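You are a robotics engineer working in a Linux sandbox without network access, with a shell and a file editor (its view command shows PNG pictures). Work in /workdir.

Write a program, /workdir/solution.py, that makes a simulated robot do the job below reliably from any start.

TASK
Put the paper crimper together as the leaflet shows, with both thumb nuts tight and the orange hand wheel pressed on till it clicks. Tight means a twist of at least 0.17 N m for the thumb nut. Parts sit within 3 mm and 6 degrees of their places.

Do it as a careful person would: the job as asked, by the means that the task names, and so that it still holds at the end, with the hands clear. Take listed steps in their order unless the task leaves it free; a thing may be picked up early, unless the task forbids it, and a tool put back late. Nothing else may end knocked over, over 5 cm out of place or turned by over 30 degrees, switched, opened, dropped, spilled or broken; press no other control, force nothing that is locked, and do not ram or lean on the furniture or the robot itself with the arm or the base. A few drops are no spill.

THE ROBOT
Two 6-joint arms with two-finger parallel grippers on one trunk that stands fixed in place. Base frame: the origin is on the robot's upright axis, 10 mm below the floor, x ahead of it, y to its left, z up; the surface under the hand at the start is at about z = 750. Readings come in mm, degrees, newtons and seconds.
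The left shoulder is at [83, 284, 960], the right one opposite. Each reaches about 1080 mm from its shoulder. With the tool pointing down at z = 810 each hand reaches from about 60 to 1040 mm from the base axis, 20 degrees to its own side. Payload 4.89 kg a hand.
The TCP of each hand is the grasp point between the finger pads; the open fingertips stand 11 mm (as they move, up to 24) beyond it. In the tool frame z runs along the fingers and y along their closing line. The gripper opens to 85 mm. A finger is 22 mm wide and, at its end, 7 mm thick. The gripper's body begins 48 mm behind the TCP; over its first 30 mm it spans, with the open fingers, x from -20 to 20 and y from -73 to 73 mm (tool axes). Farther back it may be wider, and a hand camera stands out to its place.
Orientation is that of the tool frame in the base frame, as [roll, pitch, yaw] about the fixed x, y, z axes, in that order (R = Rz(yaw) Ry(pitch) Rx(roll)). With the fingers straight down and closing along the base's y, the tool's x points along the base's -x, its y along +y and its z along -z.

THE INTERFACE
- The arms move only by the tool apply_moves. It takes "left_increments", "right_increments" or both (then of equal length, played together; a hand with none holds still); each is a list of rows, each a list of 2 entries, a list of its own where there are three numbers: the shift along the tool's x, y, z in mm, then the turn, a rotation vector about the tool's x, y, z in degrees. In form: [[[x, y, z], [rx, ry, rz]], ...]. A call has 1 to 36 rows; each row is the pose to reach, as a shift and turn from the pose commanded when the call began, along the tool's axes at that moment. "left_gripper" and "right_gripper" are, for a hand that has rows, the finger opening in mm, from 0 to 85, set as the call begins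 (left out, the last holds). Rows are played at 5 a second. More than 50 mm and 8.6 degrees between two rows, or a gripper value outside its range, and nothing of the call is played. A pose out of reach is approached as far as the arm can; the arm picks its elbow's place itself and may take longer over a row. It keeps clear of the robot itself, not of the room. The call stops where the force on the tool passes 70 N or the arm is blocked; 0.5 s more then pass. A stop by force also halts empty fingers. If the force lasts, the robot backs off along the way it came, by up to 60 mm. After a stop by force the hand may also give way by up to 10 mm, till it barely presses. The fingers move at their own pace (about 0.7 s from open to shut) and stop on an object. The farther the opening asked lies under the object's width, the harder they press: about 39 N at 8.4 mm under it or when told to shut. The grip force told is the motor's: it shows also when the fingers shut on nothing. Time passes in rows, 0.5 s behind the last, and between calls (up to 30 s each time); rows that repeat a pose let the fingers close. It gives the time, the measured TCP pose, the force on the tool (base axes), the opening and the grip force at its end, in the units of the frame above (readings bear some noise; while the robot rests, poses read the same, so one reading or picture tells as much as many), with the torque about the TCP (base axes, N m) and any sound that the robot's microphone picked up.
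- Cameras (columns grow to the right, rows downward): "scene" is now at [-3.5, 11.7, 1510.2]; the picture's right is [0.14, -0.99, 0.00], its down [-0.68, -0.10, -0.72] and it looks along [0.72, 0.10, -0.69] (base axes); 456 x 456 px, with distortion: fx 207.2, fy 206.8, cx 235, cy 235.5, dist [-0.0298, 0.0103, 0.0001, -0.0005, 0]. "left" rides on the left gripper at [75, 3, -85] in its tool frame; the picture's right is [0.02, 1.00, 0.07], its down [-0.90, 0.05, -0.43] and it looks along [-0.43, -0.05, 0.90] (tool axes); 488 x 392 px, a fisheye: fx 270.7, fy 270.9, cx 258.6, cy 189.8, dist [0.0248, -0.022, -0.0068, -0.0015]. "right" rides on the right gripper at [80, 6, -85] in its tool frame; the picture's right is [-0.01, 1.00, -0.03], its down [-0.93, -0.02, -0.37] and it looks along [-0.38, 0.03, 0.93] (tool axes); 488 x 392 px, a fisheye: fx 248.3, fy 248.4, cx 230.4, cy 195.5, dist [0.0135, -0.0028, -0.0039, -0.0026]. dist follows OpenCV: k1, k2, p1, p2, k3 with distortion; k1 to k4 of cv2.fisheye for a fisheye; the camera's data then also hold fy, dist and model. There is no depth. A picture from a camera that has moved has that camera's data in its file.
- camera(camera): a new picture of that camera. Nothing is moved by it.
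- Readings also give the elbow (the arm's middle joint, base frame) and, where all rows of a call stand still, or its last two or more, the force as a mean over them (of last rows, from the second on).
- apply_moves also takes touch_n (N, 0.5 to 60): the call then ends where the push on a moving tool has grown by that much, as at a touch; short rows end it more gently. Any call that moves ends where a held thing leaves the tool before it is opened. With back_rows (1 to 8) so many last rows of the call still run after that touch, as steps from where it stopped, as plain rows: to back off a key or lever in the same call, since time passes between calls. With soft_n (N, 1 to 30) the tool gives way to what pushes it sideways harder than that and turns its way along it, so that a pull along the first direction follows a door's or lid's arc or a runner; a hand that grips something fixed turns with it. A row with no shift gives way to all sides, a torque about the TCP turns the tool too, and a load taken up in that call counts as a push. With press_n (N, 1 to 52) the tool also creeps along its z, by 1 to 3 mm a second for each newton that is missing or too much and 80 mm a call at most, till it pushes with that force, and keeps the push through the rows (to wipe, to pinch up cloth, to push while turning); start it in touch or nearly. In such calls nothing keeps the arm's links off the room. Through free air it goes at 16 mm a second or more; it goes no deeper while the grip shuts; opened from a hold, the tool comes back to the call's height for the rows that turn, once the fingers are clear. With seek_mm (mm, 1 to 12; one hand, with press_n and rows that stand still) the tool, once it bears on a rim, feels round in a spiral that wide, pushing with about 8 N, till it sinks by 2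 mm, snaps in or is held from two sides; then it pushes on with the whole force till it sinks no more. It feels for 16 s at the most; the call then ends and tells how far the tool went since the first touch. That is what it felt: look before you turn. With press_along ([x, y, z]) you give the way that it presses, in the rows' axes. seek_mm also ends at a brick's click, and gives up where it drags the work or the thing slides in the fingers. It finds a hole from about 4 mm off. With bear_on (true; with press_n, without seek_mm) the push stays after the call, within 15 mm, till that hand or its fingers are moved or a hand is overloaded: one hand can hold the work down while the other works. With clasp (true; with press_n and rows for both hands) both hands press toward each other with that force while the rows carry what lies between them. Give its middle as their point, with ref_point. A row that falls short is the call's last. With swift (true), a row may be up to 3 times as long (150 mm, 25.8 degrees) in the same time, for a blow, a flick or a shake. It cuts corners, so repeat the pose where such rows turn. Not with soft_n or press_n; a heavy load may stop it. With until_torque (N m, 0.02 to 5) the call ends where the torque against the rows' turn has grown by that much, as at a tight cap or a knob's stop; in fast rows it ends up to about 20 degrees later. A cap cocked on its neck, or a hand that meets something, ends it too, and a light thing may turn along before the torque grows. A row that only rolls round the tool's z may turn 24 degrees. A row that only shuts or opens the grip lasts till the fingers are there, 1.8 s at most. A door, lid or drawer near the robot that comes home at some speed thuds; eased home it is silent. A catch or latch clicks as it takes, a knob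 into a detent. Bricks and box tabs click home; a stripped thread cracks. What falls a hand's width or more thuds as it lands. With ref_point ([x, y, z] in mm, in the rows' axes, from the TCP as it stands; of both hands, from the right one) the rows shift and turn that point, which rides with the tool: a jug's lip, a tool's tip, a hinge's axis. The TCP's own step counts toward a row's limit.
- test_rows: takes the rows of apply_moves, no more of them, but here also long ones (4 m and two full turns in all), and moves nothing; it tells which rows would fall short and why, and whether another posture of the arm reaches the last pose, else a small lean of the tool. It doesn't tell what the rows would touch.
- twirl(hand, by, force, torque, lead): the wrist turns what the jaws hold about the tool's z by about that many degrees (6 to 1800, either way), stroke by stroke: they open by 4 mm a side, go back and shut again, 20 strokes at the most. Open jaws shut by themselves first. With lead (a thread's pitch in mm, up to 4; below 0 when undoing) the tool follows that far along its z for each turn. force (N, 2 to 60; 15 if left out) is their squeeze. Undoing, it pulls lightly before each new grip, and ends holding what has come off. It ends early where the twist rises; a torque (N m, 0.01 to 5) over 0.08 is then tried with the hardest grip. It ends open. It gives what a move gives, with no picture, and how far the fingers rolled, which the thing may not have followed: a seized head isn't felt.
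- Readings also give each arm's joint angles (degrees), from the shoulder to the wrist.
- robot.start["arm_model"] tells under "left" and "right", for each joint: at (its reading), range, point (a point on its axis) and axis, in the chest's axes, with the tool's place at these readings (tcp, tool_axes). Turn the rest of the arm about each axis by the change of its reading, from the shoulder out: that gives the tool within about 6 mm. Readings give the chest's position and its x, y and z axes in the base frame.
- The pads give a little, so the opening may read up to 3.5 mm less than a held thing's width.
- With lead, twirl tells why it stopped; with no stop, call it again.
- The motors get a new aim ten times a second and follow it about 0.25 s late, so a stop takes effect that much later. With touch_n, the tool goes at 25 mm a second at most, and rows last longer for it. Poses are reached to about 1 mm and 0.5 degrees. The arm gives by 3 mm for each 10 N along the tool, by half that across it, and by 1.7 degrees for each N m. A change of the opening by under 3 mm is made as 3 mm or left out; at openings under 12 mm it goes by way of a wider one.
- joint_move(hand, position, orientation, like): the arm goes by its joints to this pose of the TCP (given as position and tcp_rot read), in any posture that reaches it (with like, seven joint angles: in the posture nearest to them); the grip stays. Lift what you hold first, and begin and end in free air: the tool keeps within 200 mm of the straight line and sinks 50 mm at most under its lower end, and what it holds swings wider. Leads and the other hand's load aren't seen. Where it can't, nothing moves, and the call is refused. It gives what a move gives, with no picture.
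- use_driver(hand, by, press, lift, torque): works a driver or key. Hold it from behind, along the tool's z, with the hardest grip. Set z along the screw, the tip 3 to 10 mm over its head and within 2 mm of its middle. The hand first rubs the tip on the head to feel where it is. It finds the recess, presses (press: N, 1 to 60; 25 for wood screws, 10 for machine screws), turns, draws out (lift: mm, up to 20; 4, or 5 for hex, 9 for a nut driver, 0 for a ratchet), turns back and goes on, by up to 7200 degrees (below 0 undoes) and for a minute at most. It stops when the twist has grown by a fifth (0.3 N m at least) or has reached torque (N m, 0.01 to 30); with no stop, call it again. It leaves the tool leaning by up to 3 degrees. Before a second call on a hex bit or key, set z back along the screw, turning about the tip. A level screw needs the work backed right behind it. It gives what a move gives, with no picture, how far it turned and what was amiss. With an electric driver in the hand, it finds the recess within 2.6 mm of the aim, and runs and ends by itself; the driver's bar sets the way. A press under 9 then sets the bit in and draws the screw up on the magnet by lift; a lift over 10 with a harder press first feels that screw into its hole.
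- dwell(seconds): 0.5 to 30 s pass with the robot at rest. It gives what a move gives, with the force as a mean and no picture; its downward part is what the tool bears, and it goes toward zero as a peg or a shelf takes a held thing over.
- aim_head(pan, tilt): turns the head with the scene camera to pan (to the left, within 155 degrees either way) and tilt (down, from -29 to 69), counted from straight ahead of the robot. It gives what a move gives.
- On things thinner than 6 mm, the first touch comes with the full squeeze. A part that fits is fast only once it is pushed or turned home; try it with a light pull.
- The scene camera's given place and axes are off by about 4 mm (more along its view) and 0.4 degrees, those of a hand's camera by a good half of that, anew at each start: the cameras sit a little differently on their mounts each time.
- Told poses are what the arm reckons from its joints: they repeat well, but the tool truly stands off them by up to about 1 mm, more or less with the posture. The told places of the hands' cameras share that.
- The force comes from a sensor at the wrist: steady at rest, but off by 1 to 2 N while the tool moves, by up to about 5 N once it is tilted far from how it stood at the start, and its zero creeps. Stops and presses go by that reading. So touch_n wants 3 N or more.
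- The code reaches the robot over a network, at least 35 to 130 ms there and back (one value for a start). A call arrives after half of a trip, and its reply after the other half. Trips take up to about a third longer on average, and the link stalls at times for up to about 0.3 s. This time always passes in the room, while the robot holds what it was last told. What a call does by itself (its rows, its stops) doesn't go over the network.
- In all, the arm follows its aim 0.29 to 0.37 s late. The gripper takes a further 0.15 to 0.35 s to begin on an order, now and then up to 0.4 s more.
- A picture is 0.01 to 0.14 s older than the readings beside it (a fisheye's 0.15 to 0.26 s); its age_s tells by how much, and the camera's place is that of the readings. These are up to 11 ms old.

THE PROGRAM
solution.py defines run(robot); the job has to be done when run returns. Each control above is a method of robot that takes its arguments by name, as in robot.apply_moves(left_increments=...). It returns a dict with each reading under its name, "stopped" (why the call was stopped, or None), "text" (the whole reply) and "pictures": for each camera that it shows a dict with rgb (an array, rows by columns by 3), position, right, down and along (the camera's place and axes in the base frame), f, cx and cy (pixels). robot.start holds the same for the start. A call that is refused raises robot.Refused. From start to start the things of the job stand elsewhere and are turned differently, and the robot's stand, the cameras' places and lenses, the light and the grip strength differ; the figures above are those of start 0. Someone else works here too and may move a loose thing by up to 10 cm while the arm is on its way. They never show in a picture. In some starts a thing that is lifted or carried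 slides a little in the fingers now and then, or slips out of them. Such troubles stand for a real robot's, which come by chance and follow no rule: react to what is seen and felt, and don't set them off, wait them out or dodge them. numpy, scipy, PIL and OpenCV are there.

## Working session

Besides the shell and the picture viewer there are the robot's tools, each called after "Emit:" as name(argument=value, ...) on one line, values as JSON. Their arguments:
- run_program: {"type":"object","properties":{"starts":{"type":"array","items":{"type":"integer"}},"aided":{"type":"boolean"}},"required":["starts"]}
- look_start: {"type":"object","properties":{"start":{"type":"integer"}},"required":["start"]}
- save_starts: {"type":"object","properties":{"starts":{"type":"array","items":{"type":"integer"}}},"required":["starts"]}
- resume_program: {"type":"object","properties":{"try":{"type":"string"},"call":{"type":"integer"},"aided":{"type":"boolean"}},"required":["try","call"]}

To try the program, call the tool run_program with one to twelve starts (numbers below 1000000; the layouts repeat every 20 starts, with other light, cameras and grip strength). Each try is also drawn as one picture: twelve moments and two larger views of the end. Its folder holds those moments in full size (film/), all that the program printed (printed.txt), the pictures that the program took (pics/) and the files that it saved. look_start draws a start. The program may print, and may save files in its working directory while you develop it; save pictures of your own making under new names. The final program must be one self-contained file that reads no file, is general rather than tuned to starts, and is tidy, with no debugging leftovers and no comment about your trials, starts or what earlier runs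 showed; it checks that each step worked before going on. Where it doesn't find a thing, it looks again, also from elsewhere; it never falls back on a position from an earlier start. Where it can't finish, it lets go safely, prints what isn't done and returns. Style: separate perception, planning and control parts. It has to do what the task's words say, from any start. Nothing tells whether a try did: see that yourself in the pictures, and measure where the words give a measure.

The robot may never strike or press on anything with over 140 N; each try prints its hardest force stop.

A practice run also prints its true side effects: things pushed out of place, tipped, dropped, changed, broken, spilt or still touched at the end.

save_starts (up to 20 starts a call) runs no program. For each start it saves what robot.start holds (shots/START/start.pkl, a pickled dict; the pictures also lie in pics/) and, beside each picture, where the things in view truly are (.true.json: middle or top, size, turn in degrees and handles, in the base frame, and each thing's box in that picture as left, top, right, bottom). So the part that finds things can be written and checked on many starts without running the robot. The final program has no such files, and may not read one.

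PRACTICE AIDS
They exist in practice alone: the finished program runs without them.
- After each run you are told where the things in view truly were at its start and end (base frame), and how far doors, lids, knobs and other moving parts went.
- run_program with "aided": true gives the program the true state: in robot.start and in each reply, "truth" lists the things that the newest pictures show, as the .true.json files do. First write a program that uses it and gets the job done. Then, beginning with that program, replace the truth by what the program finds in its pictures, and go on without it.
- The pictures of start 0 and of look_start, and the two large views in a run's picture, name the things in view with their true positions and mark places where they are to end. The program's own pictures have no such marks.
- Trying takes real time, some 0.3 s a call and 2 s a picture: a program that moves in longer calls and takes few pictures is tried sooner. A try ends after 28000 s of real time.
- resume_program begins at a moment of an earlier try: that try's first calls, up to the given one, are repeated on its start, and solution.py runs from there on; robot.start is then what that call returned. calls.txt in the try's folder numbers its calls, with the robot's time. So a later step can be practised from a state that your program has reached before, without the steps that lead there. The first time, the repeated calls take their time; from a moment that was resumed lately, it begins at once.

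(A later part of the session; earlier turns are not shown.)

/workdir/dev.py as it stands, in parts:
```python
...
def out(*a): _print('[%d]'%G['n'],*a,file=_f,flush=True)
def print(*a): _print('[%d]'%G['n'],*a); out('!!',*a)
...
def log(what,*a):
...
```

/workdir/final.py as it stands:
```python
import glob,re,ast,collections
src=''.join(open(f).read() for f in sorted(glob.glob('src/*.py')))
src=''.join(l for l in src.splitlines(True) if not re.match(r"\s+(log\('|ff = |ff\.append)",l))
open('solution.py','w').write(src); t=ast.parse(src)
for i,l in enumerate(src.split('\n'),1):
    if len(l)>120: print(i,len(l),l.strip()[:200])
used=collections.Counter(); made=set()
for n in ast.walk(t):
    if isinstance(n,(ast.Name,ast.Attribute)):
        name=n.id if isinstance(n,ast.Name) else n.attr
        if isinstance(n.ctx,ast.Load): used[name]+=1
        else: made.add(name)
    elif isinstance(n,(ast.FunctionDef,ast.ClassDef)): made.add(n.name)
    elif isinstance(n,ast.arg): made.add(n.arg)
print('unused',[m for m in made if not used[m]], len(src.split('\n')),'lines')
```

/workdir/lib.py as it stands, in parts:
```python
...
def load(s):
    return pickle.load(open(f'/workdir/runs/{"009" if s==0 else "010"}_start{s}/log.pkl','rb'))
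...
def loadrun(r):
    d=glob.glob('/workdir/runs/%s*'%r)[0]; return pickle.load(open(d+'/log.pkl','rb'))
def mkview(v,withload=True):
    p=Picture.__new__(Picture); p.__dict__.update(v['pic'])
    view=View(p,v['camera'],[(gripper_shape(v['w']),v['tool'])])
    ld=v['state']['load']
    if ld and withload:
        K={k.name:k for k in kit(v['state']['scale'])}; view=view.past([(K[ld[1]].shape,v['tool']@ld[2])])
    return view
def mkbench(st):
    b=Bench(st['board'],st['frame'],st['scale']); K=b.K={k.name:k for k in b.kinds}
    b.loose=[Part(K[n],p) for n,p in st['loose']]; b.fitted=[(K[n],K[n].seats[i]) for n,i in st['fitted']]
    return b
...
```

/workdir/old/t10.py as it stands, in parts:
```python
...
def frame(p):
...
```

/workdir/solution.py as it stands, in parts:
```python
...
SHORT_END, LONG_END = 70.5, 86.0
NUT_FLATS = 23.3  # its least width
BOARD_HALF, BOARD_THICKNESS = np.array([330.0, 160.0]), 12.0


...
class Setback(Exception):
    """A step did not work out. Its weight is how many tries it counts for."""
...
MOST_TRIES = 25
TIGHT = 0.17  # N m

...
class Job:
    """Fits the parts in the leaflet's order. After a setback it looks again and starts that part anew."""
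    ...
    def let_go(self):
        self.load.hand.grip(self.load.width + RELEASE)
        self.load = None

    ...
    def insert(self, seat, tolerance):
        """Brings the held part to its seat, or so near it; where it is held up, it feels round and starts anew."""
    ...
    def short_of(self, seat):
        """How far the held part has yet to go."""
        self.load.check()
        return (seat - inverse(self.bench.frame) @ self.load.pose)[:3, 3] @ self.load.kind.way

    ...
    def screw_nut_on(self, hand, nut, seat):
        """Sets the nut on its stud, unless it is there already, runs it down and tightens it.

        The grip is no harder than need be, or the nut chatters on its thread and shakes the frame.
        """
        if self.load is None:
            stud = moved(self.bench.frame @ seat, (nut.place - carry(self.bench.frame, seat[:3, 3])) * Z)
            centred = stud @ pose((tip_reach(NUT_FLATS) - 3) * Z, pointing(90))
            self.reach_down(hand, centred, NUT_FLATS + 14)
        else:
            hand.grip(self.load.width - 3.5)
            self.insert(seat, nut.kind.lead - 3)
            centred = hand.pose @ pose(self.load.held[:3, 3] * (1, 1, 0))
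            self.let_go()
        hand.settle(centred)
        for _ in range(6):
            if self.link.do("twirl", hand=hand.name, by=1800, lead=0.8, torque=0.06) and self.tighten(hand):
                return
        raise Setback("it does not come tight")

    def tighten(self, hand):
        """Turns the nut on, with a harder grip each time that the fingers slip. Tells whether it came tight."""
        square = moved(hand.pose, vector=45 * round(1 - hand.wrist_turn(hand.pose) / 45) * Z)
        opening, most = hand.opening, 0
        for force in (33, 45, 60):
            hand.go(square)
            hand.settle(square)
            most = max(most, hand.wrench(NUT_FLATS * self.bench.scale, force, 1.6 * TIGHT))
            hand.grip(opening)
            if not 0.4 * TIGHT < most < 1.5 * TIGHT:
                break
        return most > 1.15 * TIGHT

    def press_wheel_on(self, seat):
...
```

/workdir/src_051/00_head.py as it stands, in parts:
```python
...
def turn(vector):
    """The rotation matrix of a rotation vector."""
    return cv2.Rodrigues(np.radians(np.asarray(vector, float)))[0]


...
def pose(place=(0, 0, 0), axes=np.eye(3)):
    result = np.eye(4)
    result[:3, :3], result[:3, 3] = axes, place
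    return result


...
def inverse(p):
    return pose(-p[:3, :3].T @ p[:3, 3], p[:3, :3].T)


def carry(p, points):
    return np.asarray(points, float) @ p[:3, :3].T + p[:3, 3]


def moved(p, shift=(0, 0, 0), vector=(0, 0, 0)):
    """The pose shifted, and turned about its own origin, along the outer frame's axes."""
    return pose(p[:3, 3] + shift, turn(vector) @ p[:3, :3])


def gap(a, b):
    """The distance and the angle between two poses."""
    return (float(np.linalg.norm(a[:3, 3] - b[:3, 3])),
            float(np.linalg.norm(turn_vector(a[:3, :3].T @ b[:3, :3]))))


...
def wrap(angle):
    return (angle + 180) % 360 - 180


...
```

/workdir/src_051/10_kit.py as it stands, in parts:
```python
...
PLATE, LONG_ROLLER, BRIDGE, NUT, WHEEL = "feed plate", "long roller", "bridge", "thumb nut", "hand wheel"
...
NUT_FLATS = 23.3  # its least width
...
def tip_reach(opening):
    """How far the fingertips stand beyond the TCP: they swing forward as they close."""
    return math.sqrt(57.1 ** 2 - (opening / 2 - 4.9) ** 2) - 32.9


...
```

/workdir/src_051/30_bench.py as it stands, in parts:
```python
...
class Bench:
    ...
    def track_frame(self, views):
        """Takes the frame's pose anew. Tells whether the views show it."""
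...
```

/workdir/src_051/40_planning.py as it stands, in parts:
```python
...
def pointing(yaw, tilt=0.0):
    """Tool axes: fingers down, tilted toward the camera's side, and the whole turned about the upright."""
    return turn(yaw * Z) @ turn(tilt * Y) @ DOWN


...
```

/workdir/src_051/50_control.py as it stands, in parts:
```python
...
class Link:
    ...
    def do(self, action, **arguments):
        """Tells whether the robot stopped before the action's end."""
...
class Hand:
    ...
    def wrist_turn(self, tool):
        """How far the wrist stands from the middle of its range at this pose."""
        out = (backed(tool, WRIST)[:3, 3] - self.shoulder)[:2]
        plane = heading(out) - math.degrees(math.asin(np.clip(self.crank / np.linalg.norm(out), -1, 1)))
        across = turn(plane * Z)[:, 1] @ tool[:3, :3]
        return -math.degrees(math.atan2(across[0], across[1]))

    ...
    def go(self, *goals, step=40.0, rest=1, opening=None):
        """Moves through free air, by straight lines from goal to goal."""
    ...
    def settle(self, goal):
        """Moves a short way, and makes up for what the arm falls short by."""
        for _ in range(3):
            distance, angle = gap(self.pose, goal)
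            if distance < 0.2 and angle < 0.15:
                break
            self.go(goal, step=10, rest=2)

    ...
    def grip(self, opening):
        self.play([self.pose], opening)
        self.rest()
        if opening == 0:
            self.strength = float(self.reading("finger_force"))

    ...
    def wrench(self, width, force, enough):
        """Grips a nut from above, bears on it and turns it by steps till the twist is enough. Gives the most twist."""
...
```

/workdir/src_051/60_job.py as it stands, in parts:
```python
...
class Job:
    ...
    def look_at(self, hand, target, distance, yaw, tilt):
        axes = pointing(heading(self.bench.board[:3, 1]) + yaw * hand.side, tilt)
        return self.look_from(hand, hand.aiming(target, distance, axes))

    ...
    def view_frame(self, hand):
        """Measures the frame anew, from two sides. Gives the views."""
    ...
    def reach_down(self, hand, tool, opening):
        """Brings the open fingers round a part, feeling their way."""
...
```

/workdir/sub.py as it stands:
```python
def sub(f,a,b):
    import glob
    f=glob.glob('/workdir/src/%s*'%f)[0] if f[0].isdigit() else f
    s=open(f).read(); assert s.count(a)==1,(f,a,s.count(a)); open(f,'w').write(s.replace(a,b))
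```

```bash
cd /workdir && tail -1 runs/052_start2016/calls.txt runs/052_start2201/calls.txt 2>/dev/null; tail -n1 runs/052_start2016/calls.txt; tail -n1 runs/052_start2201/calls.txt; cat > x2.py <<'E'

def experiment(j):
    kind=[k for k in j.bench.kinds if k.name==NUT][0]; hand=j.right
    def angles(tag):
        j.look_at(hand,carry(j.bench.frame,(0,0,60)),260,0,0); T=G['truth']; F=j.bench.frame
        f=[t for t in T if 'frame' in t['name']][0]
        out(tag,'frame',f['yaw'],[('%+.0f'%carry(inverse(F),t['centre'])[0],wrap(t['yaw']-f['yaw'])) for t in T if 'nut' in t['name']])
    angles('before')
    for seat in kind.seats:
        j.view_frame(hand)
        centred=j.bench.frame@seat@pose((tip_reach(NUT_FLATS)-3)*Z,pointing(90))
        j.reach_down(hand,centred,NUT_FLATS+14); hand.settle(centred); o=hand.opening
        j.link.do("twirl",hand=hand.name,by=90,lead=0.8,torque=0.06)
        square=moved(hand.pose,vector=45*round(1-hand.wrist_turn(hand.pose)/45)*Z)
        hand.go(square); hand.settle(square)
        out('most',hand.wrench(NUT_FLATS*j.bench.scale,33,0.18)); hand.grip(o)
        angles('after %+.0f'%seat[0,3])
E
python mkx.py x2.py 052_start2016 670 052_start2201 739
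```

```text
670 1426.4 s apply_moves
739 1374.4 s apply_moves
```

Emit:
resume_program(try="052_start2016", call=670, aided=true)

```text
start 2016: the program ran to its end; ended at 1603 s after 84 calls; force stops 0; side effects: none; picture: runs/053_start2016/film.png
truly, at the start (base frame, mm): brass bearing middle [577.0, 189.0, 750.0], turned -31.0 degrees; brass bearing middle [549.0, 25.0, 750.0], turned -100.0 degrees; white bearing middle [499.0, 114.0, 755.0], turned -64.0 degrees; white bearing middle [590.0, 50.0, 755.0], turned 0.0 degrees; black bearing middle [483.0, -1.0, 751.0], turned 11.0 degrees; black bearing middle [462.0, -46.0, 747.0], turned -60.0 degrees; long roller middle [661.0, 126.0, 758.0], turned 1.0 degrees; short roller middle [736.0, 130.0, 754.0], turned -41.0 degrees; crimper bridge middle [731.0, -304.0, 754.0], turned -87.0 degrees; feed plate middle [650.0, -257.0, 755.0], turned -104.0 degrees; hand wheel middle [524.0, -368.0, 753.0], turned -134.0 degrees; thumb nut middle [510.0, -107.0, 750.0], turned 79.0 degrees; thumb nut middle [492.0, -276.0, 750.0], turned 124.0 degrees; crimper frame middle [648.0, -84.0, 790.0], turned -89.0 degrees; blue project board middle [623.0, -84.0, 746.0], turned -89.0 degrees
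truly, at the end (base frame, mm): brass bearing middle [571.0, -2.0, 774.0], turned -180.0 degrees; brass bearing middle [684.0, -1.0, 774.0], turned -180.0 degrees; white bearing middle [571.0, -2.0, 792.0], turned -180.0 degrees; white bearing middle [684.0, -1.0, 792.0], turned 0.0 degrees; black bearing middle [572.0, -2.0, 811.0], turned 1.0 degrees; black bearing middle [684.0, -1.0, 811.0], turned -180.0 degrees; long roller middle [620.0, -1.0, 781.0], turned -90.0 degrees; short roller middle [628.0, -1.0, 803.0], turned 90.0 degrees; crimper bridge middle [628.0, -2.0, 823.0], turned 1.0 degrees; feed plate middle [628.0, 43.0, 792.0], turned -178.0 degrees; hand wheel middle [548.0, -2.0, 781.0], turned 90.0 degrees; thumb nut middle [571.0, 15.0, 833.0], turned -123.0 degrees; thumb nut middle [685.0, -18.0, 833.0], turned -64.0 degrees; crimper frame middle [628.0, 12.0, 790.0], turned -180.0 degrees; blue project board middle [624.0, -84.0, 746.0], turned -89.0 degrees; leaflet middle [925.0, -96.0, 865.0], turned -92.0 degrees
```

Emit:
resume_program(try="052_start2201", call=739, aided=true)

```text
start 2201: the program ran to its end; ended at 1505 s after 73 calls; force stops 0; side effects: none; picture: runs/054_start2201/film.png
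truly, at the start (base frame, mm): brass bearing middle [408.0, -121.0, 756.0], turned -11.0 degrees; brass bearing middle [595.0, 17.0, 756.0], turned -147.0 degrees; white bearing middle [443.0, 209.0, 761.0], turned -28.0 degrees; white bearing middle [616.0, 124.0, 761.0], turned -11.0 degrees; black bearing middle [430.0, 253.0, 757.0], turned 174.0 degrees; black bearing middle [302.0, 3.0, 751.0], turned 127.0 degrees; long roller middle [521.0, 214.0, 765.0], turned -2.0 degrees; short roller middle [588.0, 219.0, 765.0], turned -2.0 degrees; crimper bridge middle [575.0, -209.0, 760.0], turned -109.0 degrees; feed plate middle [479.0, -181.0, 761.0], turned 80.0 degrees; hand wheel middle [374.0, -293.0, 759.0], turned 85.0 degrees; thumb nut middle [417.0, -228.0, 756.0], turned 54.0 degrees; thumb nut middle [399.0, -13.0, 756.0], turned -173.0 degrees; crimper frame middle [496.0, 1.0, 797.0], turned -92.0 degrees; leaflet middle [771.0, -83.0, 871.0], turned -87.0 degrees; blue project board middle [471.0, 2.0, 752.0], turned -92.0 degrees
truly, at the end (base frame, mm): brass bearing middle [506.0, -57.0, 781.0], turned -93.0 degrees; brass bearing middle [511.0, 59.0, 781.0], turned -93.0 degrees; white bearing middle [511.0, 59.0, 799.0], turned -93.0 degrees; white bearing middle [505.0, -57.0, 799.0], turned 87.0 degrees; black bearing middle [510.0, 59.0, 818.0], turned 88.0 degrees; black bearing middle [505.0, -56.0, 818.0], turned 87.0 degrees; long roller middle [508.0, -7.0, 787.0], turned -3.0 degrees; short roller middle [508.0, 1.0, 810.0], turned -3.0 degrees; crimper bridge middle [508.0, 0.0, 830.0], turned -93.0 degrees; feed plate middle [463.0, 3.0, 799.0], turned 87.0 degrees; hand wheel middle [505.0, -80.0, 787.0], turned -3.0 degrees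; thumb nut middle [528.0, 58.0, 841.0], turned 149.0 degrees; thumb nut middle [488.0, -56.0, 841.0], turned -173.0 degrees; crimper frame middle [494.0, 2.0, 797.0], turned -93.0 degrees; blue project board middle [471.0, 2.0, 752.0], turned -92.0 degrees; leaflet middle [771.0, -83.0, 871.0], turned -87.0 degrees
```

```bash
cd /workdir && for d in runs/05[34]*; do echo $d; sed 's/  */ /g' $d/dev.txt | cut -c1-170; done
```

```text
runs/053_start2016
[673] before frame -93.0 [('+52', 57.0), ('-60', 121.0)]
[679] frame [-3. 1.] -0.8 sup 0.68
[687] twirl 1461.3 ['fingers rolled: 90.0', 'strokes: 2']
[700] twist 55.10 [0.36, 0.37] 33 34 [-2.9 -1.6 11. ]
[701] most 0.26249999999999996
[707] after -57 frame 176.0 [('-93', 56.0), ('-57', 116.0)]
[713] frame [-108.5 -38.7] 179.0 sup 0.33
[719] frame [-77.4 -38.9] -90.8 sup 0.62
[725] frame [0.2 2.4] 0.0 sup 0.73
[733] twirl 1563.9 ['fingers rolled: 0.0', 'strokes: 2', 'stopped: the twist at the wrist rose to the torque asked for']
[747] twist 55.10 [0.05, 0.27, 0.32] 31 31 [-3.1 1. 11.4]
[748] most 0.19499999999999998
[754] after +57 frame -180.0 [('+57', 57.0), ('-59', 116.0)]
runs/054_start2201
[742] before frame -95.0 [('-57', -115.0), ('+58', -78.0)]
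[748] frame [-0. 0.2] 0.0 sup 0.75
[756] twirl 1412.2 ['fingers rolled: 0.0', 'strokes: 2', 'stopped: the twist at the wrist rose to the torque asked for']
[769] twist 78.80 [0.31, 0.34] 27 28 [-6.4 -1.3 13.3]
[770] most 0.22499999999999995
[776] after -57 frame -93.0 [('-58', -119.0), ('+58', -79.0)]
[782] frame [-0.7 2.1] 1.0 sup 0.77
[790] twirl 1473.8 ['fingers rolled: 0.0', 'strokes: 2', 'stopped: the twist at the wrist rose to the torque asked for']
[805] twist 78.80 [0.12, 0.05, 0.24, 0.35] 29 34 [-4.9 -1.7 15.8]
[806] most 0.19499999999999998
[812] after +57 frame -93.0 [('-57', -118.0), ('+59', -80.0)]
```

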